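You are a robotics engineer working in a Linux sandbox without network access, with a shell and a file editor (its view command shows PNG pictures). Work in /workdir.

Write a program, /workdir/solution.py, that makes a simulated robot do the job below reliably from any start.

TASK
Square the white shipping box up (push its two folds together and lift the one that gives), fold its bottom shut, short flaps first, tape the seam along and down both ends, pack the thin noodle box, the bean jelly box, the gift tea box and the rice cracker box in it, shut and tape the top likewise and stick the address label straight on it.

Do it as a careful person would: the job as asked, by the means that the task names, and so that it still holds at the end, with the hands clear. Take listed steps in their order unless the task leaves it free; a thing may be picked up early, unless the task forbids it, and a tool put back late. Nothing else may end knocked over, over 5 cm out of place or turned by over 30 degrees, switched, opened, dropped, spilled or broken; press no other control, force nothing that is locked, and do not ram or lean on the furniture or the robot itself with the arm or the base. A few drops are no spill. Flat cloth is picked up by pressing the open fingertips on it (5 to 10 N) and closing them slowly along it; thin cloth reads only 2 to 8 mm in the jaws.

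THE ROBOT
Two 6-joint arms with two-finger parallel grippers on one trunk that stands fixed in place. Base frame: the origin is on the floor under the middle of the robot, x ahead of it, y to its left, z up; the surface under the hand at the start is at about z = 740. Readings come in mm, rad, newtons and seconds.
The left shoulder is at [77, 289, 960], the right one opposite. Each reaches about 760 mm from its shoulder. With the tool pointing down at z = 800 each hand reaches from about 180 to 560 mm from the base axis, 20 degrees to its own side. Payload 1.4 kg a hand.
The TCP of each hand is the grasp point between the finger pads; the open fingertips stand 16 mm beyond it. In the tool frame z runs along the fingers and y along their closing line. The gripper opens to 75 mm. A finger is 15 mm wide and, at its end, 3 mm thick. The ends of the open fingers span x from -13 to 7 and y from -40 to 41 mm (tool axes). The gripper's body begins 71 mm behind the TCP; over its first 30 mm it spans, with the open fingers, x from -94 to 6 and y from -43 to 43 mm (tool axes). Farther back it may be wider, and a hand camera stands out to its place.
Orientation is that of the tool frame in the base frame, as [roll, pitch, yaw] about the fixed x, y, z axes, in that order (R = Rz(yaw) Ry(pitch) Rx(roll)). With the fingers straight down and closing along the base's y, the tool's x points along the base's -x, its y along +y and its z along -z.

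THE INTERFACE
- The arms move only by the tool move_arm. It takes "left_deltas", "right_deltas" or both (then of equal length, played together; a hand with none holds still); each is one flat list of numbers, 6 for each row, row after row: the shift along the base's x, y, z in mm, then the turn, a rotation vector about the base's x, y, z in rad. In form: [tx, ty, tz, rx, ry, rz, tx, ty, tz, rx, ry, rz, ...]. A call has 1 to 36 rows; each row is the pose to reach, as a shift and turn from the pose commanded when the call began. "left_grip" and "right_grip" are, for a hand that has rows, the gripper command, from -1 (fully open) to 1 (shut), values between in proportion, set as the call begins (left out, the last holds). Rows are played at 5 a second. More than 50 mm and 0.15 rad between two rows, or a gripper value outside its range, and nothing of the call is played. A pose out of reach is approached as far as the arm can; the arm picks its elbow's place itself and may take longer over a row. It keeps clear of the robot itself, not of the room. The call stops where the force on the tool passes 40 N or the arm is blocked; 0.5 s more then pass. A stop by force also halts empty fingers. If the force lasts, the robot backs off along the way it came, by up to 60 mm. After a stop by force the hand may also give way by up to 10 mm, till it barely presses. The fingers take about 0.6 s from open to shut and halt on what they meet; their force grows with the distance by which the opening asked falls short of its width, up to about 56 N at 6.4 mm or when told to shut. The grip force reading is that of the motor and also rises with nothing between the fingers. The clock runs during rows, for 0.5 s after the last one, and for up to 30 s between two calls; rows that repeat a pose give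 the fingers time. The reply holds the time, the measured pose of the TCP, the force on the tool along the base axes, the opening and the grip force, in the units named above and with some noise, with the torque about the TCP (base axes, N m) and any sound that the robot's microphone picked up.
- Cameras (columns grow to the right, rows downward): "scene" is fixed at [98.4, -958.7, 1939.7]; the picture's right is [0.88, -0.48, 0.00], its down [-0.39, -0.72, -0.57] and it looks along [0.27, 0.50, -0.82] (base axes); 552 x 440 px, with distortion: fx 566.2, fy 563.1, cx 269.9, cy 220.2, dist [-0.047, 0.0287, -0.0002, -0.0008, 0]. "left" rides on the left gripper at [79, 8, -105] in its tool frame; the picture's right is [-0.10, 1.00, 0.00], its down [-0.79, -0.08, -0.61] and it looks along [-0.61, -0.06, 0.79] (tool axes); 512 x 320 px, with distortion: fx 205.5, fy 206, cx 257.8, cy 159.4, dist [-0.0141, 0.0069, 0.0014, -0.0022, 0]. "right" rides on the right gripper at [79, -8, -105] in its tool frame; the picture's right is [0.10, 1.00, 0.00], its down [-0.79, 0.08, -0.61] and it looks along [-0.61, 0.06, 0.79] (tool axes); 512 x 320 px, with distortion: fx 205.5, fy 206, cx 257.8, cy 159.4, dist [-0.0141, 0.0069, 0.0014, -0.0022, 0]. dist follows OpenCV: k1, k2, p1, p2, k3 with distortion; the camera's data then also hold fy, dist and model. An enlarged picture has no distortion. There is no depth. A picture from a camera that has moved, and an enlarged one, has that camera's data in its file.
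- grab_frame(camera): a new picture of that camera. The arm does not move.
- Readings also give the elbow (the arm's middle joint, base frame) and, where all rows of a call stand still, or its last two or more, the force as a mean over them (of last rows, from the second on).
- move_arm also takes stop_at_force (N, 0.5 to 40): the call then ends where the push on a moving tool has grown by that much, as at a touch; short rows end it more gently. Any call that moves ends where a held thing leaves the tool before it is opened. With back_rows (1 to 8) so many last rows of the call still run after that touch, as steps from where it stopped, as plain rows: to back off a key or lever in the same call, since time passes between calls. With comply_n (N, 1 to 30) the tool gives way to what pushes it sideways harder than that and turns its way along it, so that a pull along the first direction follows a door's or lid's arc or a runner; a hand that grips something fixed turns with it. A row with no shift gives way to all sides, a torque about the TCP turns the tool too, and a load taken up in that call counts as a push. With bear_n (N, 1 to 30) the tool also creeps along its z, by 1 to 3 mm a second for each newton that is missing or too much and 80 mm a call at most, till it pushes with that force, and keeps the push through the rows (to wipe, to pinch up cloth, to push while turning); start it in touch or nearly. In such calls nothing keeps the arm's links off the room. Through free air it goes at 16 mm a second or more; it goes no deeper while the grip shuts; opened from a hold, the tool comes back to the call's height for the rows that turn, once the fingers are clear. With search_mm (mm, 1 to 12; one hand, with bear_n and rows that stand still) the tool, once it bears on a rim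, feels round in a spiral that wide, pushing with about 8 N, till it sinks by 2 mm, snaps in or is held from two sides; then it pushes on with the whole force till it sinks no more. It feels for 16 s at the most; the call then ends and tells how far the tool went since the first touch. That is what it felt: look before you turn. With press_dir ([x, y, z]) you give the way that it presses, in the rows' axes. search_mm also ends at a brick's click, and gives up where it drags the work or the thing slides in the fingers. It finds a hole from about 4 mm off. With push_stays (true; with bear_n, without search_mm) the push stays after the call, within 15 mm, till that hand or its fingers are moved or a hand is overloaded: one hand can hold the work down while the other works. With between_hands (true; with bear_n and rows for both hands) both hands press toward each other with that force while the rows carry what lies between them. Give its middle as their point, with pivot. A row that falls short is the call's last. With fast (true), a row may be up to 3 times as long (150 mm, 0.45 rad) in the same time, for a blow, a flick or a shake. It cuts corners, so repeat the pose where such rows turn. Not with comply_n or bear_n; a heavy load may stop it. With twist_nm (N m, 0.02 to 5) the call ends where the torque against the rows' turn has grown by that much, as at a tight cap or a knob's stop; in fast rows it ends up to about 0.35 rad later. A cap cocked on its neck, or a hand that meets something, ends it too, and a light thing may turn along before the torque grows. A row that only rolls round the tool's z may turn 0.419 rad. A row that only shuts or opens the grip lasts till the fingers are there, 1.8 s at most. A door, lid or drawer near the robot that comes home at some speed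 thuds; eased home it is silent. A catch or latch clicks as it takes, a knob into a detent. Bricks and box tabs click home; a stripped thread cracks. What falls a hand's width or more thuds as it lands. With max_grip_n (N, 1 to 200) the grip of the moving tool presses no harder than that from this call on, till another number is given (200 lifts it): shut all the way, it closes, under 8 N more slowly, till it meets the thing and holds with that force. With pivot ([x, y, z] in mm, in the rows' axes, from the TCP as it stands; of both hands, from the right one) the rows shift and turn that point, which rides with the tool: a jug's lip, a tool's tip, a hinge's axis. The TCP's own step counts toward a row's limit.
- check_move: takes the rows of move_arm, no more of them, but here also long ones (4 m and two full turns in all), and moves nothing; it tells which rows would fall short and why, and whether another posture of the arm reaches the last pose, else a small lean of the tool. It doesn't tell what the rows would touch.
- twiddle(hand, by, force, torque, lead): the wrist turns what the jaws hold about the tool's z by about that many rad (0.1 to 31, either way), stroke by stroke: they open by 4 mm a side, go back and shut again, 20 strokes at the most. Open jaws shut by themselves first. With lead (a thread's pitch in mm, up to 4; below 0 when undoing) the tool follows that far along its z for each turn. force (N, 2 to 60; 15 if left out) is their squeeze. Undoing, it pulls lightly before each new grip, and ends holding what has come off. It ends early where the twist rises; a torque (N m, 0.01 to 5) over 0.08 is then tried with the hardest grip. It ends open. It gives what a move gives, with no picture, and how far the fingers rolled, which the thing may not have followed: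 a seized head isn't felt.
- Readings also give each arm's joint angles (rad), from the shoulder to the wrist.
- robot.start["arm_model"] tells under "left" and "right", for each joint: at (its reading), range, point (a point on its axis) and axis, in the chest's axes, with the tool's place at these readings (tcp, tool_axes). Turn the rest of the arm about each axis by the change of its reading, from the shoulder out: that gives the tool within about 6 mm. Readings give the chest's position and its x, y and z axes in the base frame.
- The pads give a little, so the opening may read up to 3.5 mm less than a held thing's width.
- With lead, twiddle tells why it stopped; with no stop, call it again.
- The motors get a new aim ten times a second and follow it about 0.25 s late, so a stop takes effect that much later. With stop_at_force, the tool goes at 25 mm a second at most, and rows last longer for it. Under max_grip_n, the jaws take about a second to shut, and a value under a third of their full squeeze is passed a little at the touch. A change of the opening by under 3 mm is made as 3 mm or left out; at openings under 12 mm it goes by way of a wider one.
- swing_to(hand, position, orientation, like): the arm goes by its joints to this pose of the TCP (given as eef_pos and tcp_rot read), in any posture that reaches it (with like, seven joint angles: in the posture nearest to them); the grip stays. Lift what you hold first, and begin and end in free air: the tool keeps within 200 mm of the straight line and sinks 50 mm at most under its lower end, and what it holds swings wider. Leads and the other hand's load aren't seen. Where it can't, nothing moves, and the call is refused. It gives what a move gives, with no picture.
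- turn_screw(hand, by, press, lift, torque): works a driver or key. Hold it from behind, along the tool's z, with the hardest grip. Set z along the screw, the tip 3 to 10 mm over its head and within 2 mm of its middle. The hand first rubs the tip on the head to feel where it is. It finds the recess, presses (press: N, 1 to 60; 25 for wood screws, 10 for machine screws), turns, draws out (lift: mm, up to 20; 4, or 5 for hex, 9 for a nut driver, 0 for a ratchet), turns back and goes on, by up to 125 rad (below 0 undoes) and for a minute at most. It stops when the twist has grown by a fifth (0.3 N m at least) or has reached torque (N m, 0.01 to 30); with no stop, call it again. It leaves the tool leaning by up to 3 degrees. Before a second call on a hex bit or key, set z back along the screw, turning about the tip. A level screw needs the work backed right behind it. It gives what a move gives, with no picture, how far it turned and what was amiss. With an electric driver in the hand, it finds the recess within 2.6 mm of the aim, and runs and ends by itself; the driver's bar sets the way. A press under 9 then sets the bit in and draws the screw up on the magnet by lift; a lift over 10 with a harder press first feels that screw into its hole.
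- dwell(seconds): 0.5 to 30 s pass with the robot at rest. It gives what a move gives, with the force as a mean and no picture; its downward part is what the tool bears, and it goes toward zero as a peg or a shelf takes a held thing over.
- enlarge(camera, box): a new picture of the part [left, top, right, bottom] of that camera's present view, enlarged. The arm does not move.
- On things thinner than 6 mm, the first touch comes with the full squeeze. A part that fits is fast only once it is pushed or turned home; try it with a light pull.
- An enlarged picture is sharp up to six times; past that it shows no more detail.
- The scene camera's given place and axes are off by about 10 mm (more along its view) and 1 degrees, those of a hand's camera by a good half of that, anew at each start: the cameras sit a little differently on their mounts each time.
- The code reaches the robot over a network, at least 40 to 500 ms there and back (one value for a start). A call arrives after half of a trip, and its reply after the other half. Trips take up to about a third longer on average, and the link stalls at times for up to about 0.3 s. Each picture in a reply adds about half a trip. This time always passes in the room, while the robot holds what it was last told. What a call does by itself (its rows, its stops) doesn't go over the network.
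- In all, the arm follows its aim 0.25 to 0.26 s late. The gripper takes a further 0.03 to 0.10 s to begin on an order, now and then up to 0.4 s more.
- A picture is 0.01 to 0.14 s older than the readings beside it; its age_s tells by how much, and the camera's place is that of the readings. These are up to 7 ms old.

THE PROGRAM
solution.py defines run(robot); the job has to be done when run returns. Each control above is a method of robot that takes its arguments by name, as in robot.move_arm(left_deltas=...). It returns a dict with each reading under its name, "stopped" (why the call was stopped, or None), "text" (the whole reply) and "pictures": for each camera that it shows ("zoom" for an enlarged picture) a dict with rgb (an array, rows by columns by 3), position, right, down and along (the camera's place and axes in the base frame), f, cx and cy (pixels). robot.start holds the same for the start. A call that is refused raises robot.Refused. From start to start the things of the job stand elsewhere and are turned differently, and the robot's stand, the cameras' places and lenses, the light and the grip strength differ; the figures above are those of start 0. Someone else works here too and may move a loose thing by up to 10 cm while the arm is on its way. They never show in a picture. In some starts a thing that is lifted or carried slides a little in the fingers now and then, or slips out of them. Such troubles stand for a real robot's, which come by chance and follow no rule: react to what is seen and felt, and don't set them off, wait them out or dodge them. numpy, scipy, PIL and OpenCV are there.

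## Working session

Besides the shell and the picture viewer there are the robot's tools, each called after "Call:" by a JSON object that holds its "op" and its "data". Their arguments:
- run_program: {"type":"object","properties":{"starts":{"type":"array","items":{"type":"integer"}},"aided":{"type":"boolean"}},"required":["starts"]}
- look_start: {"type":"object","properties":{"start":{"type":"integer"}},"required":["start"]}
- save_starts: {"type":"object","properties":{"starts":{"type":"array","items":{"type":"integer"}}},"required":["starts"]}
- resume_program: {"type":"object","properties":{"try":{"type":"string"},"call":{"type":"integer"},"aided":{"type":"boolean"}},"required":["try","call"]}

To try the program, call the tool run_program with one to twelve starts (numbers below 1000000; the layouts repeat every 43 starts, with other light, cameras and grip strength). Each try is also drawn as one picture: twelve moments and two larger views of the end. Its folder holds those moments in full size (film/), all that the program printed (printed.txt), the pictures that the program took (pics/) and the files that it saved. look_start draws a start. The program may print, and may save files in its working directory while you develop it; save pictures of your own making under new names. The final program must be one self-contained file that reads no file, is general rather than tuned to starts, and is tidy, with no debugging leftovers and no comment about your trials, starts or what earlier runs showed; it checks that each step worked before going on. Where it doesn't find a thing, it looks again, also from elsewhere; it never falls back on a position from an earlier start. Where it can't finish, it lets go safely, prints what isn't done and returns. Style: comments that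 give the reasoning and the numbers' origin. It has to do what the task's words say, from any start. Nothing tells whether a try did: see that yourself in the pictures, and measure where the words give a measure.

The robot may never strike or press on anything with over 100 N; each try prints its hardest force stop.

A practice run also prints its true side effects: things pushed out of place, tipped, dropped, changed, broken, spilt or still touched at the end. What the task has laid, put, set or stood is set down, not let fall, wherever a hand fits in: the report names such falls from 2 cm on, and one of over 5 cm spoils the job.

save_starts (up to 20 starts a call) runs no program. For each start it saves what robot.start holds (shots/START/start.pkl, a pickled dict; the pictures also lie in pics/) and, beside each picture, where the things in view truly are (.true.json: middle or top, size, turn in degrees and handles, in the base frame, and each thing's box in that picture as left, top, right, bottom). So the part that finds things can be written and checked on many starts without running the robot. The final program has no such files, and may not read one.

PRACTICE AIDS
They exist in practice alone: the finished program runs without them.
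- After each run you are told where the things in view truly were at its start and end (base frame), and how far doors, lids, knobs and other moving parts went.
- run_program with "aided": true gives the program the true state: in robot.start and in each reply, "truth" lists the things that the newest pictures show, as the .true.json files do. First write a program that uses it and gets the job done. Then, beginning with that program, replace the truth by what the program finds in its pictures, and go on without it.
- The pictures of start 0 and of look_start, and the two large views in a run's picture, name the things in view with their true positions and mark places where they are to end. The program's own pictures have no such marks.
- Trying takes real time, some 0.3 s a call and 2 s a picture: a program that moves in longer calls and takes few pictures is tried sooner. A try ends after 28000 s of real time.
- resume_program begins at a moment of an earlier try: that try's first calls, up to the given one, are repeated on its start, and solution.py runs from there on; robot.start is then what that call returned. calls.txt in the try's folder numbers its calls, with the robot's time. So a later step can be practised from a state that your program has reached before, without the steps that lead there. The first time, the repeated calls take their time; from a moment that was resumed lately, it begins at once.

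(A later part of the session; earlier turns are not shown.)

```bash
cd /workdir && cat src/vision.py | tail -n +201
```

```text
    def __init__(self, shape, views, pose, spread=(15, 15, 8), reaches=(7, 4, 2.5)):
        self.shape, self.views = shape, views
        free = np.flatnonzero(spread)
        start = np.r_[pose, np.zeros(7 - len(pose))]
        scale = np.eye(7)[free] * np.array(spread)[free, None]
        x = np.zeros(len(free))
        for reach in reaches:
            self.edges = [view.edges_near(shape, start + x @ scale, reach) for view in views]
            x = least_squares(lambda x: np.r_[self.misses(start + x @ scale), x], x, loss='cauchy', f_scale=reach / 3.5, max_nfev=12).x
        self.pose = start + x @ scale
        hit = np.abs(self.misses(self.pose)) < 1.2
        self.hits, self.seen = int(hit.sum()), sum(e[4] for e in self.edges)
        self.share = self.hits / max(self.seen, 1)
        self.score = hit @ np.minimum(np.concatenate([e[3] for e in self.edges]) / 0.07, 1) - 0.3 * self.seen      # shadows have soft edges

    def misses(self, pose, cameras=None):
        points = self.shape.at(pose)[0]
        return np.concatenate([((view.project(points[found], cameras and cameras[k]) - pixels) * normal).sum(1)
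                               for k, (view, (found, pixels, normal, *_)) in enumerate(zip(self.views, self.edges))])


def best_match(shape, views, poses, **options):
    return max((Match(shape, views, pose, **options) for pose in poses), key=lambda match: match.score)


def nearby(shape, views, guess, good, shears=(0,)):
    """The shape within 30 mm and 9 degrees of the guess, if that share of its edges is found there."""
    poses = search(shape, views, grid(guess, 30, 6), guess[2] + np.arange(-9, 10, 3), 4, shears)
    match = best_match(shape, views, poses, spread=(15, 15, 8, max(shears)))
    return match if match.hits >= 20 and match.share >= good else None


def around(shape, views, guess, good, shears=(0,)):
    """The shape near the guess, or else as far from it as a push or a slip may have taken it."""
    wide = lambda: search(shape, views, grid(guess, 170, 10), guess[2] + np.arange(-45, 46, 5), 6, shape.wide_shears)
    return nearby(shape, views, guess, good, shears) or best_match(shape, views, wide(), spread=(15, 15, 8, max(shears)))


def locate(shape, views, height, yaws, channel=None, reach=45, allowed=lambda p: True):
    """Finds a coloured thing anywhere on the table: patches of its colour tell where to try its shape."""
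    spots = []
    for view in views:
        strong = np.uint8((view.image(channel or shape.channel) > 0.2) & view.clear)
        _, _, stats, middles = cv2.connectedComponentsWithStats(cv2.morphologyEx(strong, cv2.MORPH_CLOSE, np.ones((5, 5))))
        for p, area in zip(view.on_level(middles[1:], TABLE + height), stats[1:, cv2.CC_STAT_AREA]):
            if 15 < area < 25000 and 170 < p[0] < 820 and -900 < p[1] < 500 and allowed(p):
                spots.append(p)
    spots, matches = np.array(spots), []
    while len(spots) and len(matches) < 4:
        near = np.linalg.norm(spots - spots[:, None], axis=2) < 35
        group = near[near.sum(1).argmax()]
        p, spots = spots[group].mean(0), spots[~group]
        close = sorted(views, key=lambda view: -view.detail(p))[:4]
        matches.append(best_match(shape, close, search(shape, close, grid(p, reach, 7), yaws, slack=4)))
    return max((m for m in matches if allowed(m.pose)), key=lambda m: m.score, default=None)


def flat_carton():
    """The flaps of the flat carton's upper layer; the origin lies under the middle of the lower layer's long wall."""
    edges = []
    for left, right, end in ((-117, 47, 133), (53, 287, 137)):
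        at = lambda along, across: (along, across, np.interp(along, [-120, 50], [7.5, 13.5]))
        edges += border(at(right, 56), at(right, end), at(left, end), at(left, 56))
        edges += border(at(left, -56), at(left, -end), at(right, -end), at(right, -56))
    return Shape(white, edges, 12)


def panel(middle, a, b, normal):
    """The edges of a rectangle that reaches by a and by b either way from its middle, seen from one side only."""
    return [(middle + side - along, middle + side + along, normal, 0 * Z, -unit(side)) for side, along in ((a, b), (-a, b), (b, a), (-b, a))]


class Carton(Shape):
    """The opened carton as white panels between dark slots and creases.

    axis: the way the tube runs; flaps: at which of its ends (-1, 1) the flaps still stand out;
    lids: whether the other ends are shut, rather than left out of the shape."""

    def __init__(self, axis, flaps, lids=True):
        across = Y + Z - axis
        low, high = (137 if end in flaps else 52.3 for end in (-1, 1))
        self.size = 247 * X + 177 * across + (low + high) * axis
        middle, edges = self.size[2] / 2 * Z + (low - high) / 2 * axis, []
        for out, along, far, half, hinge in ((X, across, 123.5, 88.5, 47), (across, X, 88.5, 123.5, 50.5)):
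            for n in (out, -out):
                edges += panel(middle + far * n, (half - 1) * along, (hinge - 1) * axis, n)
                for end in flaps:
                    edges += panel(middle + far * n + end * (hinge + 43.5) * axis, (half - 6.5) * along, 42.5 * axis, n)
        for end in {-1, 1} - set(flaps) if lids else ():
            edges += panel(middle + end * 52.3 * axis, 117 * X, 87 * across, end * axis)
        self.shears = (-12, 0, 12) if len(flaps) == 2 else (0,)
        super().__init__(white, edges, 16, leans=int(across.argmax()))


class Item(Shape):
    """One of the goods, upright or on its side, lying `floor` mm over the table."""

    def __init__(self, name, on_side=False, floor=0.0):
        (length, width, height), channel = GOODS[name]
        self.size = (length, height, width) if on_side else (length, width, height)
        super().__init__(channel, cuboid(self.size), 8, floor=floor)


FLAT = flat_carton()
TUBE, STANDING, BOTTOM_UP = Carton(Y, (-1, 1)), Carton(Z, (-1, 1)), Carton(Z, (-1,))
LYING, OPEN, SHUT = Carton(Y, (-1,)), Carton(Z, (1,)), Carton(Z, ())
WALLS = {BOTTOM_UP: Carton(Z, (-1,), False), SHUT: Carton(Z, (), False)}        # for a carton with half-folded flaps
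TUBE.wide_shears = (0, 20, 40, 60)                      # it may have sunk back toward flat
# The gun's blue handle and hub; its x points from the handle to the roller.
GUN = Shape(BLUE, cuboid((128, 22, 32), (-89.5, -18, 13))
            + border(*[(37.5 + 36.5 * cosd(a), 9 + 36.5 * sind(a), 55) for a in range(0, 361, 18)]), 10)
# The white of the label on its feeder; its x points to the red band, which takes the last 14 of its 114 mm.
LABEL = Shape(white, border((43, -38, 75), (43, 38, 75), (-57, 38, 75), (-57, -38, 75), (43, -38, 75)), 8)
# That band on the shut carton, in the label's frame; and by itself, drooping by 45 degrees from the hand that holds the label.
BAND = Shape(RED, panel(50 * X, 7 * X, 38 * Y, Z), 4, floor=SHUT.size[2])
HANGING_BAND = Shape(RED, panel(0 * X, 7 * unit(X - Z), 38 * Y, X + Z), 4, floor=SHUT.size[2] + 22)
GOODS = {'thin noodle box': ((140, 48, 28), BLUE), 'bean jelly box': ((130, 40, 30), PURPLE),
         'gift tea box': ((100, 52, 40), GREEN), 'rice cracker box': ((90, 54, 40), BROWN)}

# What the makers' figures allow an arm's errors to be (see Arm.error).
ERRORS = np.r_[np.radians([1, 1, 1, 3, 3, 3, 0.7, 1.2]), 4, 3, 2, 5, 5, 7, np.radians([0.5, 0.5, 0.5])]
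UNCALIBRATED = dict(spread=(30, 30, 10, 0, 15, 4, 4), reaches=(14, 9, 5, 2.5))


def calibrate(arms, views, guess):
    """Finds both arms' errors, and the flat carton's pose, from views of it. Returns the pose and the views that agree."""
    matches = []
    for view in views:          # at first each view finds the carton by itself, with all six freedoms
        poses = search(FLAT, [view], grid(guess, 90, 12), guess[2] + np.arange(-15, 16, 5), slack=9)
        matches.append(best_match(FLAT, [view], poses[:2], **UNCALIBRATED))
    matches = [m for m in matches if m.share > 0.7 and m.hits > 30]
    if not matches:
        return guess, []
    x = np.r_[np.zeros(34), np.median([m.pose[:3] for m in matches], 0)]
    errors = lambda x: dict(zip(HANDS, x[:34].reshape(2, 17) * ERRORS))

    def misses(x):
        error = errors(x)
        return np.concatenate([m.misses(x[34:], [m.views[0].camera(error[m.views[0].hand])]) for m in matches])

    for scale in (6, 1.5, 0.8):
        # A view's points err together, so three px count as one standard deviation.
        robust = lambda r: np.sign(r) * scale * np.sqrt(np.log1p((r / scale) ** 2))
        x = least_squares(lambda x: np.r_[robust(misses(x)) / 2, x[:34]], x, max_nfev=12).x
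        for h in HANDS:
            arms[h].error = errors(x)[h]
        for view in views:
            view.update()
        matches = [Match(FLAT, [view], x[34:], spread=(1, 1, 0.3), reaches=(scale + 2,)) for view in views]
        matches = [m for m in matches if m.share > 0.6 and m.hits > 15]
        if not matches:
            break
    return x[34:], [m.views[0] for m in matches]


def table_edge(views, flat):
    """The x of the table's near edge, which runs along y: nearer than that, the views show the brown floor."""
    xs = np.arange(120, flat[0], 3.0)
    points = np.array([[(x, y, TABLE) for y in range(-600, 200, 20)] for x in xs])
    brown = np.concatenate([view.sample(BROWN, points) for view in views], 1)
    share = (brown > 0.15).sum(1) / (np.isfinite(brown).sum(1) + 1)
    return xs[share > 0.25].max(initial=xs[0])
```

```bash
cd /workdir && head -n 215 src/steps1.py
```

```text
from survey import *

LONG, WIDE = 240.0, 170.0           # the carton between its creases; the card adds 3.5 mm all round
SIDE = {'left': -1, 'right': 1}


def part_of(pose, offset, size):
    """The block that lies at `offset` in the frame of a thing with this pose."""
    return Block(np.r_[pose[:2] + turn(Z, pose[2])[:2, :2] @ offset, pose[2]], size)


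def flat_block(pose):
    return part_of(pose, (85, 0), (416, 274, 14))


def gun_blocks(pose):
    return [part_of(pose, (-90, -18), (128, 22, 45)), part_of(pose, (38, 9), (100, 100, 58)), part_of(pose, (110, -25), (88, 75, 58))]


def halfway(gun, target):
    """The gun is turned late on its way, so that its nose first gets clear of what it lay beside."""
    return np.r_[(gun[:2] + target[:2]) / 2, gun[2] + wrap(target[2] - gun[2]) / 5]


def apart(some, others):
    return min(min(a.distance(b.outline()).min(), b.distance(a.outline()).min()) for a in some for b in others)


def poking(toward, lean, swing=0.0):
    """Fingers leaning `lean` degrees, their tips' edge level, pointing `toward` but turned `swing` degrees away from the robot."""
    away = cross(Z, toward) * np.sign(cross(Z, toward)[0])
    ahead = cosd(swing) * toward + sind(swing) * away
    return tool(sind(lean) * ahead - cosd(lean) * Z, sind(swing) * toward - cosd(swing) * away)


# The outline of the shut fingers: points on their four edges, from the tip up (tool axes).
SHUT_FINGERS = np.array([(x, s * (3 + 0.33 * d), -d) for d in range(0, 50, 2) for s in (-1, 1)
                         for x in (6, -np.interp(d, [0, 24, 38, 52], [7, 22, 33, 50]))])


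def against(p, n, R, edge):
    """The pose in which the shut fingers, their tip as high as p, touch a wall over p; it faces n and ends at the height `edge`."""
    points = SHUT_FINGERS @ R.T
    points = points[points[:, 2] <= edge - p[2]]
    depth = points @ n
    return by_tip(p - points[depth < depth.min() + 1].mean(0) * [1, 1, 0], R)


def raised(pose, by):
    return pose[0] + by * Z, pose[1]


class GunHold:
    """A grip on the gun's handle, `along` mm from the gun's middle, the fingers leaning toward the roll."""
    WEIGHT, CENTRE, ROLLER = 4.7, vec(22, -3, 29), vec(141.5, -50.5, 29)

    def __init__(self, along, lean, camera):
        self.grip = vec(along, -18, 29)
        self.axes = tool(sind(lean) * X - cosd(lean) * Z, camera * X)          # the tool's axes in the gun's

    def in_tool(self, point):
        return (point - self.grip) @ self.axes

    def lying(self, gun, up=0.0, tilt=0.0):
        """The hand's pose at a gun that lies on the table."""
        G = turn(Z, gun[2])
        return vec(gun[0], gun[1], TABLE + up) + G @ self.grip, G @ turn(X, tilt) @ self.axes

    def rolling(self, roller, backward, lean, push=0 * Z):
        """The hand's pose with the roller at this point and the gun upright, its top leaning away from `backward`."""
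        down = -cosd(lean) * Z - sind(lean) * backward
        side = cross(-Z, backward)
        R = np.c_[down, cross(side, down), side] @ self.axes
        return roller - R @ self.in_tool(self.ROLLER), R, push


# Only with the camera toward the roll do the wrist's limits allow taping; the gun has to be parked to suit that grip.
TAPING = GunHold(-53, 18, 1)


class Opening(Survey):
    def obstacles(self, but=None):
        feeder = part_of(self.label, (14, 0), (143, 120, 76))           # with the label's overhang
        return [feeder] + [item for name, item in self.goods.items() if name != but]

    def outward(self, h, p, lean, x=None):
        """Fingers leaning away from the arm's foot, which lengthens its reach."""
        ahead = unit((p - self.arm[h].base) * [1, 1, 0])
        return tool(sind(lean) * ahead - cosd(lean) * Z, -ahead - Z if x is None else x)

    def spare(self, h, pose, blocks, gap=0.0):
        """How far the arm, with its hand at this pose, stays from the blocks."""
        balls = np.vstack(self.arm[h].parts(self.arm[h].posture(pose)[0], gap)[:7])
        return min((block.distance(balls[:, :3]) - balls[:, 3]).min() for block in blocks)

    def in_reach(self, h, pose):
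        """A pose in free air, shifted toward the arm's foot or away from it as far as its reach demands."""
        inward = unit((self.arm[h].base - pose[0]) * [1, 1, 0])
        inward *= 1 if np.hypot(*(pose[0] + pose[1] @ WRIST - self.arm[h].base)[:2]) > 330 else -1
        shifted = lambda by: [(pose[0] + by * inward, pose[1])]
        return shifted(*self.choose(h, shifted, [(by,) for by in range(0, 200, 10)], 0.1))[0]

    def above(self, h, pose, height):
        return self.in_reach(h, raised(pose, TABLE + height - pose[0][2]))

    def lane(self, h, pose, height):
        """The way straight up from a pose to this height, bent toward the arm's foot only where its reach demands."""
        return [self.above(h, pose, z) for z in np.linspace(pose[0][2] - TABLE, height, 5)[1:]]

    def back_off(self, h):
        """From wherever it is, the hand lets go, draws back along its fingers and rises over the things near it."""
        if np.abs(self.joints(h) - np.radians(WATCH[h])).max() < 0.2:
            return
        p, R = self.pose(h)
        if h == 'right' or self.slant is None:
            self.move(**{h: (p, R)}, hold=3, grip={h: max(-1, 1 - (self.gap(h) + 12) / 37.5)}, max_grip_n=200)
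        back = self.in_reach(h, (p - 45 * R[:, 2], R))
        height = self.box.size[2] + 55 if self.box and self.box.distance(p) < 120 else 0
        self.move(**{h: [back, self.above(h, back, max(back[0][2] - TABLE, height, 150))]}, speed=60)

    def recover(self):
        """After trouble: what a hand still carries is put back, and both hands come to rest."""
        for h in HANDS:
            if h in self.held:
                self.grip(h, 1, 8)                                      # gently shut jaws take a second to show that they are empty
            if h in self.held and self.gap(h) < 10:                     # the gun's handle and the goods are over 20 mm thick
                self.lost = self.held.pop(h)[0]
                self.fallen.add(self.lost)
                self.arm[h].load, self.arm[h].works_at = (0.0, 0 * Z), TIP * Z
            if h in self.held:
                self.move(**{h: self.in_reach(h, raised(self.pose(h), 50))}, speed=60)
                self.held[h][1]()
            self.back_off(h)
        self.rest()

    # ------------------------------------------------------------ making room

    def choose_station(self):
        """Where the carton is worked on: near the table's edge, clear of the things on the left, and in the left arm's reach."""
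        def merit(station):
            things = self.obstacles()
            turning = min(block.distance(vec(*station[:2], TABLE)) for block in things) - 152       # half the carton's diagonal
            spare = min(apart([flat_block(station)], things) - 5, turning - 10, self.left_lean(station)[1])
            return min(spare, 20) - abs(station[1] + 235) / 8 - station[0] / 8

        nearest = np.clip(self.edge + 115, 400, 450)
        stations = [vec(x, y, -90) for x in (nearest, nearest + 20) for y in range(-295, -210, 10)]
        self.station = max((s for s in stations if np.linalg.norm(s[:2] - self.arm['left'].base[:2]) < 685), key=merit)

    def choose_parking(self):
        """A pose for the gun, right of the carton and of the hand at its fold, in which the taping grip can take it."""
        keep_off = [flat_block(self.flat), part_of(self.station, (115, 0), (476, 274, 14))]
        spots = []
        for out in range(430, 521, 15):
            for bearing in range(-76, -39, 3):
                for yaw in bearing + vec(70, 76, 84):
                    grip = self.arm['right'].base + turn(Z, bearing) @ (out * X)
                    gun = np.r_[(grip - turn(Z, yaw) @ TAPING.grip)[:2], yaw]
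                    if gun[0] + 22 > self.edge + 35:                    # its weight well on the table
                        spots.append((min(apart(gun_blocks(gun), keep_off), 35) - abs(bearing + 55) / 3 - abs(out - 460) / 8, gun))
        for _, gun in sorted(spots, key=lambda spot: -spot[0]):
            if self.room('right', [TAPING.lying(gun, up) for up in (0, 45)]) > 0.14:
                return gun
        raise Trouble('there is no place to park the tape gun')

    def take_gun(self, hold, tilt=0.0):
        """Grips the gun where it lies. Returns False if it is not as expected, so that the caller plans anew."""
        at = lambda up: hold.lying(self.gun, up, tilt)
        self.swing(right=self.above('right', at(0), 150), hold=1, grip={'right': -0.7})
        before, self.gun = self.gun, self.find_gun(self.look('right'), self.gun)
        if np.abs(wrap(self.gun - before)).max() > 10:
            return False
        self.move(right=at(45))
        self.settle(right=at(45))
        self.move(right=at(2), speed=50)
        self.grip('right', 1, 6, max_grip_n=200)
        if not 14 < self.gap('right') < 28:                             # the handle is 22 mm thick
            self.grip('right', -0.7)
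            self.move(right=at(60))
            return False
        self.arm['right'].load = (hold.WEIGHT, hold.in_tool(hold.CENTRE))
        self.held['right'] = 'gun', lambda: self.bring_gun(hold, self.gun)
        return True

    def bring_gun(self, hold, gun):
        self.swing(right=self.above('right', hold.lying(gun), 175))
        self.lay_gun(hold, gun)

    def lay_gun(self, hold, gun):
        self.move(right=hold.lying(gun, 22))
        self.settle(right=hold.lying(gun, 22), within=3, tries=1)
        self.move(right=hold.lying(gun, 2), speed=40)
        self.arm['right'].load, self.arm['right'].works_at = (0.0, 0 * Z), TIP * Z
        self.move(right=hold.lying(gun, 1))
        self.gun = gun
        del self.held['right']
        self.grip('right', -0.7)
        self.move(right=[hold.lying(gun, 45), self.above('right', hold.lying(gun), 150)], hold=1)

    def gun_route(self, targets):
        """The first of the targets to which one grip brings the gun, or else a place where it lies turned part of the way; and that grip."""
        short = wrap(targets[0][2] - self.gun[2])
        stages = [np.r_[(self.home + self.parking)[:2] / 2, self.gun[2] + np.sign(short) * by] for by in (100, 70, 40) if by < abs(short)]
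        best = -np.inf, None
        for group in (targets, stages):
            for tilt, target, camera, lean in product((0, -6, -12, -18, 6, 12, 18), group, (-1, 1), (0, 15, 30, 43, -15)):
                hold = GunHold(-72, lean, camera)
                way = [hold.lying(self.gun, 0, tilt), hold.lying(self.gun, 45, tilt), hold.lying(halfway(self.gun, target), 24), hold.lying(target, 45), hold.lying(target)]
                room = self.room('right', way)
                if room > best[0] and self.box:
                    room = min(room, self.spare('right', way[0], [self.box], 64) / 50)
                if room >= 0.1:
                    return target, hold, tilt
                best = max(best, (room, (target, hold, tilt)), key=lambda option: option[0])
        return best[1]
```

```bash
cd /workdir && tail -n +216 src/steps1.py
```

```text
    def shift_gun(self, targets):
        """Carries the gun, just off the table, to the first of the targets that is in reach."""
        at = lambda target: np.linalg.norm(self.gun[:2] - target[:2]) < 15 and abs(wrap(self.gun[2] - target[2])) < 6
        if self.lost == 'gun':
            self.gun, self.lost = self.find_gun(self.look_aside()), None
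        if at(targets[0]):
            return
        for _ in range(6):
            target, hold, tilt = self.gun_route(targets)
            self.note('shift gun', self.gun, target, hold.axes[:, 2], hold.axes[0, 0], tilt)  #dev
            if self.take_gun(hold, tilt):
                self.move(right=hold.lying(self.gun, 24, tilt), speed=60)
                self.move(right=hold.lying(halfway(self.gun, target), 24))
                self.lay_gun(hold, target)
                self.gun = self.find_gun(self.look('right'), target)
                self.note('gun lies', self.gun, truth=True)  #dev
                if at(target) and any(target is final for final in targets):
                    return self.rest('right')
        raise Trouble('the tape gun does not go where it should')

    def make_room(self):
        self.choose_station()
        self.parking = self.choose_parking()
        self.shift_gun([self.parking])

    def dragging(self, h, start, shift, others, gap=0.0):
        """The way on which the fingertips, pressed on a thing's top, draw it along; None if there is no room for the hand."""
        end, push = start + shift, 1.5 * unit(shift) - 5 * Z
        for lean in range(0, 57, 8):
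            at = lambda p, push=0 * Z: (*by_tip(p, self.outward(h, start, lean)), push)
            way = [at(start + 30 * Z), at(start + 8 * Z), at(start - 2 * Z, -5 * Z), at(start - 2 * Z, push), at(end - 2 * Z, push), at(end), at(end + 50 * Z)]
            if self.room(h, way, gap) > 0.08 and min(self.spare(h, at(p), others, gap) for p in (start, (start + end) / 2, end)) > 5:
                return way
        return None

    def drag(self, grip, **ways):
        self.swing(**{h: self.above(h, way[0], 150) for h, way in ways.items()}, grip={h: grip for h in ways})
        self.move(**{h: way[0] for h, way in ways.items()})
        self.move(**{h: way[1:] for h, way in ways.items()}, speed=70)

    def left_stop(self, flat, how, off=0.0, up=0.0, push=0.0):
        """The left fingertips at the left fold; on the table they press down, so that they do not ride over it."""
        block = flat_block(flat)
        tip = block.c - (208 + off) * block.u + up * Z
        return (*by_tip(tip, poking(block.u, *how)), push * block.u - (up <= 0) * (2 + push / 5) * Z)

    def left_lean(self, flat):
        """The lean and swing in which the left hand best gets at the left fold, and how far it then stays from other things."""
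        options = []
        for how in ((30, 0), (32, 25), (32, 45), (38, 0), (38, 25), (38, 45), (46, 25), (30, -20), (22, 0)):
            room = self.room('left', [self.left_stop(flat, how, *at) for at in ((10, 25), (-15, 0))])
            spare = min(100 * room, self.spare('left', self.left_stop(flat, how, 10), self.obstacles()))
            options.append((how, min(spare, 20)))
            if spare > 12:
                break
        return max(options, key=lambda option: option[1])

    def drag_flat(self):
        """Draws the flat carton toward the station: by both ends if there is room for the left hand, which also turns it."""
        others, block = self.obstacles() + gun_blocks(self.gun), flat_block(self.flat)
        for share in (1, 0.6, 0.3):
            goal = flat_block(self.flat + share * (self.station - self.flat))
            way = lambda h, along: self.dragging(h, block.at(along, 0, min(0, along + 35) / 28), goal.at(along) - block.at(along), others, 75)
            for along in (175, 140, 100):
                left, right = way('left', -along), way('right', along)
                if left and right:
                    self.note('two', share, along)  #dev
                    return self.drag(-1, left=left, right=right)
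        way = self.dragging('right', block.at(0), 50 * block.u + 30 * unit(goal.c - block.c), others, 75)
        if not way:
            raise Trouble('no hand gets at the flat carton')
        self.drag(-1, right=way)

    def lay_out(self):
        """Brings the flat carton to the station."""
        for _ in range(9):
            self.rest()
            views = self.look()
            self.flat = self.find_flat(views)
            if self.check_goods(views):
                self.choose_station()
            miss = np.abs(self.flat - self.station)
            self.note('flat', self.flat, self.station, truth=True)  #dev
            if miss[:2].max() < 16 and miss[2] < 6 and self.left_lean(self.flat)[1] > 3:
                return
            self.drag_flat()
        raise Trouble('the flat carton does not slide to the working place')

    # ------------------------------------------------------------ squaring

    def right_fold(self, flat, how, angle, off=0.0, push=0.0, up=0.0):
        """The right fingertips on the right fold when the carton has opened to this angle."""
        block = flat_block(flat)
        steep = np.interp(angle, [2, 70, 90, 110], [1, 35, 60, 75])     # along the diagonal at first, then from above
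        out = cosd(steep) * block.u + sind(steep) * Z
        corner = block.c + (38 + WIDE * cosd(angle)) * block.u + (2.5 + WIDE * sind(angle) + up) * Z
        return (*by_tip(corner + off * out, poking(-block.u, *how)), -push * out)

    def at_folds(self, flat, angle):
        """Brings the hands over the two folds of the carton, which is open to this angle. Returns their poses there, as functions."""
        lean = self.left_lean(flat)[0]
        how = self.choose('right', lambda *how: [self.right_fold(flat, how, a, 12) for a in (angle, 50, 90, 140)],
                          [(20, 0), (20, 15), (22, 30), (26, 45)][:3 if angle < 10 else None], 0.1)
        stop, fold = (lambda *a: self.left_stop(flat, lean, *a)), (lambda *a, **k: self.right_fold(flat, how, *a, **k))
        over = fold(angle, 9, up=85) if angle < 10 else self.right_fold(flat, (26, 45), angle, 9, up=45)
        self.swing(left=self.above('left', stop(10), 110), right=self.in_reach('right', over), grip={'left': 1, 'right': 1})
        self.move(left=stop(10, 20), right=fold(angle, 9, up=12))
        return stop, fold

    def crack_open(self, height):
        """Pushes the two folds together and lifts the right one. Returns the hands' poses, or None if the carton stayed flat.

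        height: of the right fingertips over the table. They have to meet the crease itself: 2 mm higher they
        slip over the fold, lower they only push the under layer."""
        flat = self.flat.copy()
        stop, fold = self.at_folds(flat, 2)
        self.move(left=stop(10, -1), right=fold(2, 9, up=-13), speed=40)
        crease = self.tip('right')[2] + height
        up = crease - TABLE - 8.4
        for _ in range(8):
            self.move(right=fold(2, 6, up=up), speed=40)
            miss = crease - self.tip('right')[2]
            if abs(miss) < 0.5:
                break
            up += 0.8 * miss
        self.note('crease', crease, _, miss)  #dev
        self.move(left=stop(-22, -1), speed=20)                         # pushes the carton on to the right fingertips
        flat[:2] += 5 * flat_block(flat).u[:2]
        self.move(left=stop(0, -1, 5), right=fold(2, push=5, up=up - 1))
        self.move(left=stop(0, -1, 11), right=fold(5, push=11), hold=1)
        span = lambda: np.linalg.norm(self.tip('right') - self.tip('left'))
        before = span()
        if before > 390:
            self.move(left=[stop(0, -1, push) for push in (22, 22, 22, 11, 11)],
                      right=[fold(a, push=push) for a, push in ((7, 22), (17, 22), (17, 22), (20, 11), (36, 11))], speed=50, hold=1)
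        self.note('span', before, before - span(), truth=True)  #dev
        if 6 < before - span() < 35:                                    # open to 30 degrees, the diagonal is 14 mm shorter
            return stop, fold
        self.move(left=stop(0, -2, 3), right=fold(20 if before > 390 else 10, push=3), speed=60)
        self.move(left=[stop(8, 30), stop(8, 90)], right=[self.in_reach('right', fold(15, 25, up=up)) for up in (0, 70)], speed=50)
        self.rest()
        return None

    def bend_over(self, stop, fold, angle):
        """Bends the carton from this angle on to its stop at 135 degrees; after 8 s there, it springs back to about square."""
        self.move(left=stop(0, -2, 5), right=[fold(a, push=6) for a in np.linspace(angle, 82, 4)], speed=70)
        self.move(left=stop(0, -1, 1), right=fold(93, push=9))
        self.move(left=[stop(12, 15), stop(45, 90), stop(160, 170)])
        self.move(right=[fold(a, push=7) for a in (105, 120, 134)], speed=60, hold=40)
        self.note('over', truth=True)  #dev
        self.move(right=[fold(a, push=push) for a, push in ((120, 4), (105, 2), (97, 0))] + [fold(97, up=25)], speed=50)
        self.move(right=self.above('right', fold(97), 260))
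        self.rest()

    def square(self):
        """Opens the flat carton to a tube."""
        for height in (8.5, 7.7, 9.2, 8.3, 7.0, 10.0):
            if self.box:
                return
            self.lay_out()
            hands = self.crack_open(height)
            if hands:
                self.box = Block(self.flat, TUBE.size)
                return self.bend_over(*hands, 45)
        raise Trouble('the flat carton does not open')

    def square_again(self):
        """Bends a tube that leans back toward flat over once more."""
        angle = min(90 - self.shear, 80)
        stop, fold = self.at_folds(self.box.pose, angle)
        self.move(left=stop(10, -1), right=fold(angle, 9), speed=40)
        self.move(left=stop(-3, -1), speed=20)
        self.bend_over(stop, fold, angle)

    def tumble(self, pinch, high, low, ahead, bias=0.0):
        """Tips the carton a quarter turn away from the robot: pinched off its middle by its ends, it swings by its own weight.

        pinch: across and height of the fingertips; they rise to `high`, go `ahead` of the station and sink to `low`.
        bias: how much higher the right ones take it, which presses a leaning tube toward square."""
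        box, station = self.box, Block(self.station, (0, 0, 0))

        def at(h, how, p, u, off=0.0, push=0.0):
            inward = -SIDE[h] * u
            return (*by_tip(p + SIDE[h] * bias / 2 * Z - (LONG / 2 + 4 + off) * inward, poking(inward, *how)), push * inward)

        start = box.c + pinch[0] * box.v + pinch[1] * Z
        top, end = station.at(0, ahead, high), station.at(0, ahead, low)
        over = lambda p: p * [1, 1, 0] + (TABLE + 200) * Z
        how = {h: self.choose(h, lambda *how: [at(h, how, over(start), box.u, 50), at(h, how, start, box.u), at(h, how, top, station.u),
                                               at(h, how, over(end), station.u, 50)],
                              [(a, s) for s in (0, 20, 35) for a in (38, 46, 54)]) for h in HANDS}
        taking = lambda *a, **k: {h: at(h, how[h], start, box.u, *a, **k) for h in HANDS}
        both = lambda p, *a, **k: {h: at(h, how[h], p, station.u, *a, **k) for h in HANDS}
        self.swing(**{h: self.in_reach(h, at(h, how[h], over(start), box.u, 50)) for h in HANDS}, grip={'left': 1, 'right': 1})
        self.move(**taking(14))
        self.settle(**taking(14))
        self.move(**taking(-6), speed=30)
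        self.move(**taking(push=9.5))
        self.note('pinch', truth=True)  #dev
        self.move(**both(top, push=9.5), speed=60, hold=6)
        self.note('top', truth=True)  #dev
        self.move(**both(end, push=9), speed=30)
        self.move(**{h: [both(end)[h], both(end, 30)[h]] for h in HANDS}, speed=60)
        self.move(**{h: self.in_reach(h, pose) for h, pose in both(over(end), 50).items()})
        self.rest()
        self.box = Block(self.station, box.size)
```

```bash
cd /workdir && cat src/steps3.py
```

```text
from steps2 import *


def holding(item, hold, up=0.0, roll=0.0):
    """The hand's pose at an item, `up` mm higher and rolled about the item's length.

    hold: which way along the item the hand faces, its lean along and its tilt across it, and the tips' offset."""
    way, lean, tilt, offset = hold
    ahead, (_, width, height) = way * item.u, item.size
    tips = max(height - 20, 8 + (width / 2 + 4) * abs(sind(tilt))) * Z + offset * ahead
    rolled = turn(item.u, roll)
    return by_tip(item.c + (up + width / 2 * abs(sind(roll))) * Z + rolled @ tips,
                  rolled @ turn(item.u, tilt) @ tool(sind(lean) * ahead - cosd(lean) * Z, -ahead))


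def pinching(tip, ahead, slant, pitch):
    """The fingers one over the other on a label that runs `ahead`, coming in at a slant and pitched down."""
    along = turn(Z, slant) @ ahead
    return by_tip(tip, turn(cross(Z, ahead), pitch) @ tool(along, cross(Z, along)))


# How high the hands carry the goods: the left one over the feeder, the right one over the open flaps.
CLEAR = {'left': 130, 'right': 235}
FLOOR = 7.0                         # two layers of card
BESIDE = 42.0                       # the label's middle from the seam: 76 mm wide, it fits on one flap


class Job(Closing):
    def __init__(self, robot):
        super().__init__(robot)
        self.stacks = {1: FLOOR, -1: FLOOR}                             # how high the carton is filled on its far and near side
        self.attempts = dict.fromkeys(GOODS, 0)
        self.label_laid = False

    # ------------------------------------------------------------ packing

    def fits(self, h, item, hold, others):
        """Whether the hand reaches the item in this way without touching anything."""
        pose, gap = holding(item, hold), item.size[1] + 16
        if np.hypot(*(pose[0] + pose[1] @ WRIST - self.arm[h].base)[:2]) > 540:         # the arm at full stretch
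            return False
        parts = hand_parts(pose, gap)
        hand, body = np.vstack(parts + hand_parts(pose, item.size[1])[:2]), np.vstack(parts[2:])
        if min([(block.distance(hand[:, :3]) - hand[:, 3]).min() for block in others]
               + [(np.minimum(item.distance(body[:, :3]), body[:, 2] - TABLE) - body[:, 3]).min()]) < 4:
            return False
        if self.room(h, [pose, holding(item, hold, 60)], gap) < 0.06 or self.spare(h, pose, others, gap) < 3:
            return False
        # On the way up the hand may not graze anything, nor the item the carton.
        return all(self.spare(h, up, others, gap) > 3 and others[-1].distance(item.outline() + up[0] - pose[0]).min() > 3
                   for up in self.lane(h, pose, CLEAR[h]))

    def hold_for(self, h, item, others):
        """The plainest hold in which this hand can take the item, or None. The right hand has to hold it square, to fit into the carton."""
        out = unit((item.c - self.arm[h].base) * [1, 1, 0])
        holds = [(way, lean * away, tilt * np.sign(item.v @ out), offset * away) for way in (1, -1) for away in [np.sign(way * item.u @ out)]
                 for lean in ((0, -12, 12, -24, 24, 34, 44) if h == 'left' else (0,)) for tilt in ((0, 7, 14) if h == 'left' else (0,)) for offset in (0, -12)]
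        effort = lambda hold: np.abs(hold[1:]) @ [1, 2.5, 2] - 10 * hold[0] * item.u @ out
        return next((hold for hold in sorted(holds, key=effort) if self.fits(h, item, hold, others)), None)

    def relay_for(self, item, hold, others):
        """Another, free place where the left hand can set the item down and the right hand can take it, or None.

        The two hands' ideas of a place differ by up to 15 mm, so it should lie that far inside the right one's reach."""
        middle = self.station[:2] + [-20, 250]
        spots = [(x, y, yaw) for x, y in grid(middle, 170, 20) for yaw in range(-150, 91, 15)]
        spots.sort(key=lambda s: np.hypot(*(s[:2] - middle)) + abs(s[2]) / 2)
        for margin, (x, y, yaw) in product((15, 0), spots):
            spot = Block((x, y, yaw + 90 * (hold[0] - 1)), item.size)
            rim, farther = spot.outline(), spot.pose + margin * unit((spot.c - self.arm['right'].base) * [1, 1, 0])
            if np.linalg.norm(spot.c - item.c) < 20 and abs(wrap(spot.yaw - item.yaw, 180)) < 20:
                continue
            if rim[:, 0].min() > self.edge + 10 and min(block.distance(rim).min() for block in others) > 20:
                if self.fits('left', spot, hold, others) and all(self.hold_for('right', Block(p, item.size), others) for p in (farther, spot.pose)):
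                    return spot
        return None

    def around_item(self, name):
        return self.obstacles(name) + [Block(self.box.pose, self.box.size + [14, 14, 0])]

    def next_move(self):
        """The item to deal with next and how: in the listed order, as far as the hands get at them without many attempts."""
        for name in sorted(self.goods, key=lambda name: self.attempts[name] // 6):
            item, others = self.goods[name], self.around_item(name)
            hold = self.hold_for('right', item, others)
            if hold:
                return self.put_in, name, hold
            hold = self.hold_for('left', item, others)
            spot = hold and self.relay_for(item, hold, others)
            if spot:
                return self.hand_on, name, hold, spot
        return self.draw_near, max(self.goods, key=lambda name: apart([self.goods[name]], self.around_item(name)))

    def still_there(self, h, name, hold):
        """Looks at the item from the approaching hand. Returns False if it has to be planned for anew."""
        before = self.goods[name]
        self.goods[name] = item = self.find_item(name, self.look(h), before.pose)
        moved = max(np.linalg.norm(item.c - before.c) / 8, abs(item.yaw - before.yaw) / 6)
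        return moved < 1 or (moved < 3 and self.fits(h, item, hold, self.around_item(name)))

    def take(self, h, name, hold):
        at = lambda up: holding(self.goods[name], hold, up)
        width = self.goods[name].size[1]
        lane = self.lane(h, at(60), CLEAR[h])
        self.swing(**{h: lane[-1]}, grip={h: 1 - (width + 18) / 37.5})
        self.move(**{h: lane[-2::-1] + [at(60)]}, hold=1)
        if not self.still_there(h, name, hold):
            return False
        self.move(**{h: at(40)})
        self.settle(**{h: at(40)})
        self.move(**{h: at(0)}, speed=60)
        self.settle(**{h: at(0)}, within=2, tries=1)
        self.grip(h, 1, 8, max_grip_n=14)                               # enough for 100 g, and it leaves no dent
        self.note('gripped', name, self.gap(h), width)  #dev
        if abs(self.gap(h) - width + 1) > 5:
            self.grip(h, 1 - (width + 18) / 37.5)
            self.move(**{h: at(60)}, speed=70)
            return False
        self.held[h] = name, lambda: self.bring(h, self.goods[name], hold)
        self.move(**{h: at(55)}, speed=70)
        return True

    def bring(self, h, item, hold):
        self.move(**{h: self.lane(h, self.goal(h), max(CLEAR[h], self.goal(h)[0][2] - TABLE))})
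        lane = self.lane(h, holding(item, hold, 60), CLEAR[h])
        self.swing(**{h: lane[-1]})
        self.move(**{h: lane[-2::-1]})
        self.put(h, item, hold)

    def put(self, h, item, hold, roll=0.0):
        at = lambda up: holding(item, hold, up, roll)
        self.move(**{h: at(25)}, speed=100)
        self.settle(**{h: at(25)})
        self.move(**{h: at(1)}, speed=40)
        if self.gap(h) < item.size[1] - 8:
            raise Trouble('the ' + self.held[h][0] + ' is no longer in the hand')
        self.goods[self.held.pop(h)[0]] = item
        self.grip(h, 1 - (item.size[1] + 9) / 37.5, max_grip_n=200)
        self.move(**{h: at(45)}, speed=70)

    def hand_on(self, name, hold, spot):
        """The left hand, which does not reach the carton, sets the item down for the right one."""
        if self.take('left', name, hold):
            self.bring('left', spot, hold)
        self.move(left=self.above('left', self.goal('left'), 150))
        self.rest('left')

    def draw_near(self, name):
        """Draws an item that no hand can grip toward the middle of the left arm's reach."""
        item = self.goods[name]
        way = self.dragging('left', item.at(0), 70 * unit(vec(400, 250, TABLE) - item.c), self.around_item(name))
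        if not way:
            raise Trouble('no hand gets at the ' + name)
        self.drag(1, left=way)
        self.rest('left')
        self.check_goods(self.look_aside())

    def put_in(self, name, hold):
        """Two stacks, lengthwise and side by side; the hand leans 10 degrees toward the middle to clear the flaps."""
        if self.take('right', name, hold):
            item, box = self.goods[name], self.box
            side, way = min(self.stacks, key=self.stacks.get), np.sign(item.u @ box.u)
            there = lambda across, floor: Block((*box.at(-way * hold[0] * hold[3], side * across)[:2], box.yaw + 90 * (1 - way)), item.size, floor)
            over, entering = holding(there(0, box.size[2] + 16), hold), holding(there(20, 120), hold, 0, 5 * side * way)
            self.move(right=self.lane('right', self.goal('right'), CLEAR['right']))
            self.swing(right=over)
            self.settle(right=over)
            self.move(right=entering, speed=100)
            self.put('right', there(35, self.stacks[side]), hold, 10 * side * way)
            self.stacks[side] += self.goods.pop(name).size[2]
            self.move(right=[entering, over], speed=120)
            self.note('packed', name, look='right', truth=True)  #dev
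        else:
            self.move(right=self.lane('right', self.goal('right'), CLEAR['right']))
        self.rest('right')

    def find_fallen(self, name):
        """Finds an item that has slipped out of a hand. In the carton it is put on its stack, or else the stacks go on from it."""
        box = self.box
        self.swing(right=by_tip(box.at(-25, 0, 50), tool(-Z, -box.u)), hold=2, grip={'right': -1})
        views = self.look('right')
        self.rest('right')
        inside = np.array([box.at(along, across, 35 - box.size[2]) for along in range(-100, 101, 5) for across in range(-70, 71, 5)])
        self.note('colour inside', (views[0].sample(GOODS[name][1], inside) > 0.2).mean(), truth=True)  #dev
        if (views[0].sample(GOODS[name][1], inside) > 0.2).mean() < 0.015:
            self.goods[name], self.lost = self.find_item(name, self.look_aside()), None
            return
        shapes = [Item(name, on_side, floor) for on_side in (False, True) for floor in {FLOOR, *self.stacks.values()}]
        match = max((best_match(shape, views, search(shape, views, grid(box.pose, 78, 6), range(0, 180, 8), 4)) for shape in shapes),
                    key=lambda match: match.score)
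        item = self.goods[name] = Block(match.pose, match.shape.size, match.shape.floor)
        self.lost = None
        walls = [part_of(box.pose, offset, (*size, box.size[2])) for s in (-1, 1) for offset, size in (((s * 120, 0), (7, 177)), ((0, s * 85), (247, 7)))]
        tilt = -np.clip((item.c - box.c) @ item.v / 3.5, -14, 14)
        holds = [(way, 0, -tilt, way * np.clip((box.c - item.c) @ item.u, -24, 24)) for way in (1, -1)]
        hold = match.share > 0.5 and next((hold for hold in holds if self.fits('right', item, hold, walls)), None)
        self.note('fallen inside', item.pose, item.size, item.c[2], match.share, hold)  #dev
        if hold:
            return self.put_in(name, hold)
        for side in self.stacks:
            if apart([item], [part_of(box.pose, (0, side * 35), (100, 44, 200))]) < 0:
                self.stacks[side] = max(self.stacks[side], item.at(0)[2] - TABLE)
        del self.goods[name]

    def pack(self):
        if not self.lost:
            self.check_goods(self.look_aside())
        for _ in range(24):
            self.straighten(OPEN)
            if self.lost:
                self.find_fallen(self.lost)
            elif self.goods:
                step, *how = self.next_move()
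                self.note(step.__name__, *[getattr(x, 'pose', x) for x in how])  #dev
                self.attempts[how[0]] += 1
                step(*how)
            if not self.goods:
                return
        raise Trouble('the hands do not get at the ' + ' and the '.join(self.goods))

    # ------------------------------------------------------------ the label

    def on_feeder(self, slant, pitch, back, up=0.0):
        """The left hand at the label's overhanging end, its tips `back` mm from the label's middle."""
        ahead = turn(Z, self.label[2]) @ X
        return pinching(vec(*self.label[:2], TABLE + 75 + up + (back - 42) * pitch / 75) - back * ahead, ahead, slant, pitch)

    def on_lid(self, slant, along, up, across=BESIDE):
        return pinching(self.box.at(along, across, up), self.box.u, slant, 25)

    def take_label(self):
        """Pinches the label's free end, which overhangs by 25 mm, and peels it off the feeder."""
        def ease(how):
            taking = [self.on_feeder(*how, *at) for at in ((80, 40), (72,), (40,))]
            room = min(self.room('left', taking, 30), self.room('left', [self.on_lid(how[0], -22, 80), self.on_lid(how[0], -39, 12)]))
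            spare = min(self.spare('left', pose, [self.box], 30) for pose in taking)
            return min(room / 0.1, spare / 15, 1) - abs(how[0] + 25) / 200 - how[1] / 100

        for _ in range(3):
            before, how = self.label, max(product(range(-65, -24, 10), (15, 24, 33)), key=ease)
            self.swing(left=self.in_reach('left', self.on_feeder(*how, 90, 60)), hold=1, grip={'left': 0.2})
            self.label = self.find_label(self.look(), self.label)
            if np.abs(self.label - before).max() < 10:
                break
        self.note('label', self.label, how, ease(how))  #dev
        for back, speed in ((72, 150), (40, 40)):
            self.move(left=self.on_feeder(*how, back), speed=speed)
            self.settle(left=self.on_feeder(*how, back))
        self.grip('left', 1, 8, max_grip_n=30)
        self.slant = how[0]
        self.move(left=self.on_feeder(*how, 48, 14), speed=20)
        self.move(left=self.in_reach('left', self.on_feeder(*how, 90, 65)), speed=30)
        self.note('label off', truth=True)  #dev

    def hang_label(self):
        """Holds the label over its place. It may have turned in the fingers, so the right hand looks and the left makes up for it.

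        Returns how far beside the seam the left fingertips then are."""
        box, across = self.box, BESIDE

        def looking(lean, camera):
            side = turn(Z, camera) @ box.u
            return [by_tip(box.at(55, BESIDE, 100) - 40 * side, tool(lean * box.u - Z, side))]

        self.swing(left=self.on_lid(self.slant, -22, 80))
        self.swing(right=looking(*self.choose('right', looking, product((0, 0.2, 0.4), (100, 130, 160))))[0], hold=1, grip={'right': -1})
        for _ in range(4):
            self.move(left=self.on_lid(self.slant, -22, 80, across), speed=40)
            self.settle(left=self.on_lid(self.slant, -22, 80, across))
            views, place = self.look('right'), box.at(50, BESIDE)
            poses = search(HANGING_BAND, views, grid(place, 44, 4), box.yaw + np.arange(-24, 25, 3), 4)
            band = best_match(HANGING_BAND, views, poses, spread=(15, 15, 8, 0, 12, 2, 12))
            turned, off = band.pose[2] - box.yaw, (band.pose[:2] - place[:2]) @ box.v[:2]
            self.note('hanging', band.pose, band.hits, band.seen, turned, off, self.slant, across)  #dev
            if band.hits < 18:
                self.slant = None
                raise Trouble('the label is not in the hand')
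            if abs(turned) < 1.5 and abs(off) < 3:
                break
            self.slant -= turned
            across += 90 * sind(turned) - off                           # the band is 90 mm from the fingertips
        return across

    def on_label(self, label, along, up, push=0.0):
        return (*by_tip(label.at(along, 0, up), tool(0.2 * label.u - Z, -label.u)), -push * Z)

    def lay_label(self):
        """As the instruction card shows it: on top, along the seam and beside it."""
        if self.label_laid:
            return
        if self.slant is None:
            self.station[0] = max(self.station[0], self.edge + 135)     # turned, the carton needs more of the table
            self.spin(SHUT, -3, slack=1.3)                              # the seam now points where the left hand can lay the label
            self.take_label()
        across = self.hang_label()
        slant, self.slant, self.label_laid = self.slant, None, True
        # The far end droops and lands first; the hand then draws back as it sinks, so that the label lies down taut.
        self.move(left=[self.on_lid(slant, *w, across) for w in ((-21, 58), (-30, 40), (-36, 25), (-39, 12))], speed=30)
        label = part_of(self.box.pose, (0, BESIDE), self.box.size)
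        self.swing(right=self.on_label(label, 45, 70)[:2], grip={'right': -0.3})
        self.move(right=[self.on_label(label, along, *w) for along in (45, 15, 5) for w in ((13,), (0, 6), (0, 6), (13,))][:-1], speed=60)
        self.grip('left', 0.75, max_grip_n=200)
        p, R = self.goal('left')
        self.move(left=(p - 29 * R[:, 2] + 3 * Z, R), speed=25)
        self.move(left=(p - 29 * R[:, 2] + 60 * (label.v + Z), R), speed=80)
        self.rest('left')
        self.move(right=[self.on_label(label, 5, 0), self.on_label(label, 5, 70)], speed=60)
        self.rest()

    def smooth_label(self):
        """Dabs the label down from end to end, along its edges and along its middle; a stroke would drag the carton."""
        self.find_box(SHUT)
        guess = part_of(self.box.pose, (0, BESIDE), self.box.size).pose
        label = Block(self.find('the label on the carton', lambda views: around(BAND, views, guess, 0.5), self.look()).pose, self.box.size)
        self.note('band', label.pose, self.box.pose, (label.c - self.box.c) @ self.box.v, truth=True)  #dev
        self.swing(right=self.on_label(label, 50, 60)[:2])
        for grip, places in ((-0.55, range(48, -49, -24)), (0.5, range(-48, 49, 24))):
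            self.move(right=self.on_label(label, places[0], 15), grip={'right': grip}, hold=2)
            self.move(right=[self.on_label(label, along, *w) for along in places for w in ((10,), (0,), (0, 6), (0, 6), (0,), (10,))], speed=60)
        self.move(right=self.on_label(label, 48, 80))
        self.note('band', truth=True)  #dev
        self.rest()
        if abs(label.yaw - self.box.yaw) > 8:
            print('The label is not quite straight.')

    def return_gun(self):
        """Lays the gun where it was, or as near to that as the arm reaches."""
        inward = unit(self.arm['right'].base[:2] - self.home[:2])
        self.shift_gun([self.home + [*(nearer * inward), -turned] for nearer, turned in ((0, 0), (10, 8), (20, 12), (28, 18))])

    def steps(self):
        """Each step starts from what it sees, so that it can be taken up again after trouble."""
        return [('finding the things', self.survey),
                ('making room', self.make_room),
                ('squaring the box', self.square),
                ('standing it up', self.stand_up),
                ('setting it straight', lambda: self.square_up(STANDING)),
                ('folding the bottom shut', lambda: self.fold_flaps(BOTTOM_UP)),
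                ('taping the bottom', lambda: self.tape(BOTTOM_UP)),
                ('turning the box over', self.turn_over),
                ('packing', self.pack),
                ('setting it straight again', lambda: self.square_up(OPEN)),
                ('folding the top shut', lambda: self.fold_flaps(SHUT)),
                ('taping the top', lambda: self.tape(SHUT)),
                ('laying the label on', self.lay_label),
                ('smoothing it down', self.smooth_label),
                ('putting the tape gun back', self.return_gun)]

    def attempt(self, name, step):
        """Tries a step up to four times. Returns whether it is done; either way the hands end empty and clear."""
        for tries_left in (3, 2, 1, 0):
            try:
                step()
                return True
            except Trouble as trouble:
                print(f'Trouble with {name}: {trouble}')
                self.failed(trouble)  #dev
            if not tries_left:
                self.slant = None                                       # the label is let go, too
            for _ in range(3):
                try:
                    self.recover()
                    break
                except Trouble as trouble:
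                    print(f'Trouble with letting go: {trouble}')
                    self.failed(trouble)  #dev
        return False


def run(robot):
    job = Job(robot)
    steps = job.steps()
    while steps and job.attempt(*steps[0]):
        steps.pop(0)
    if steps:
        print('Not done: ' + ', '.join(name for name, _ in steps) + '.')
```

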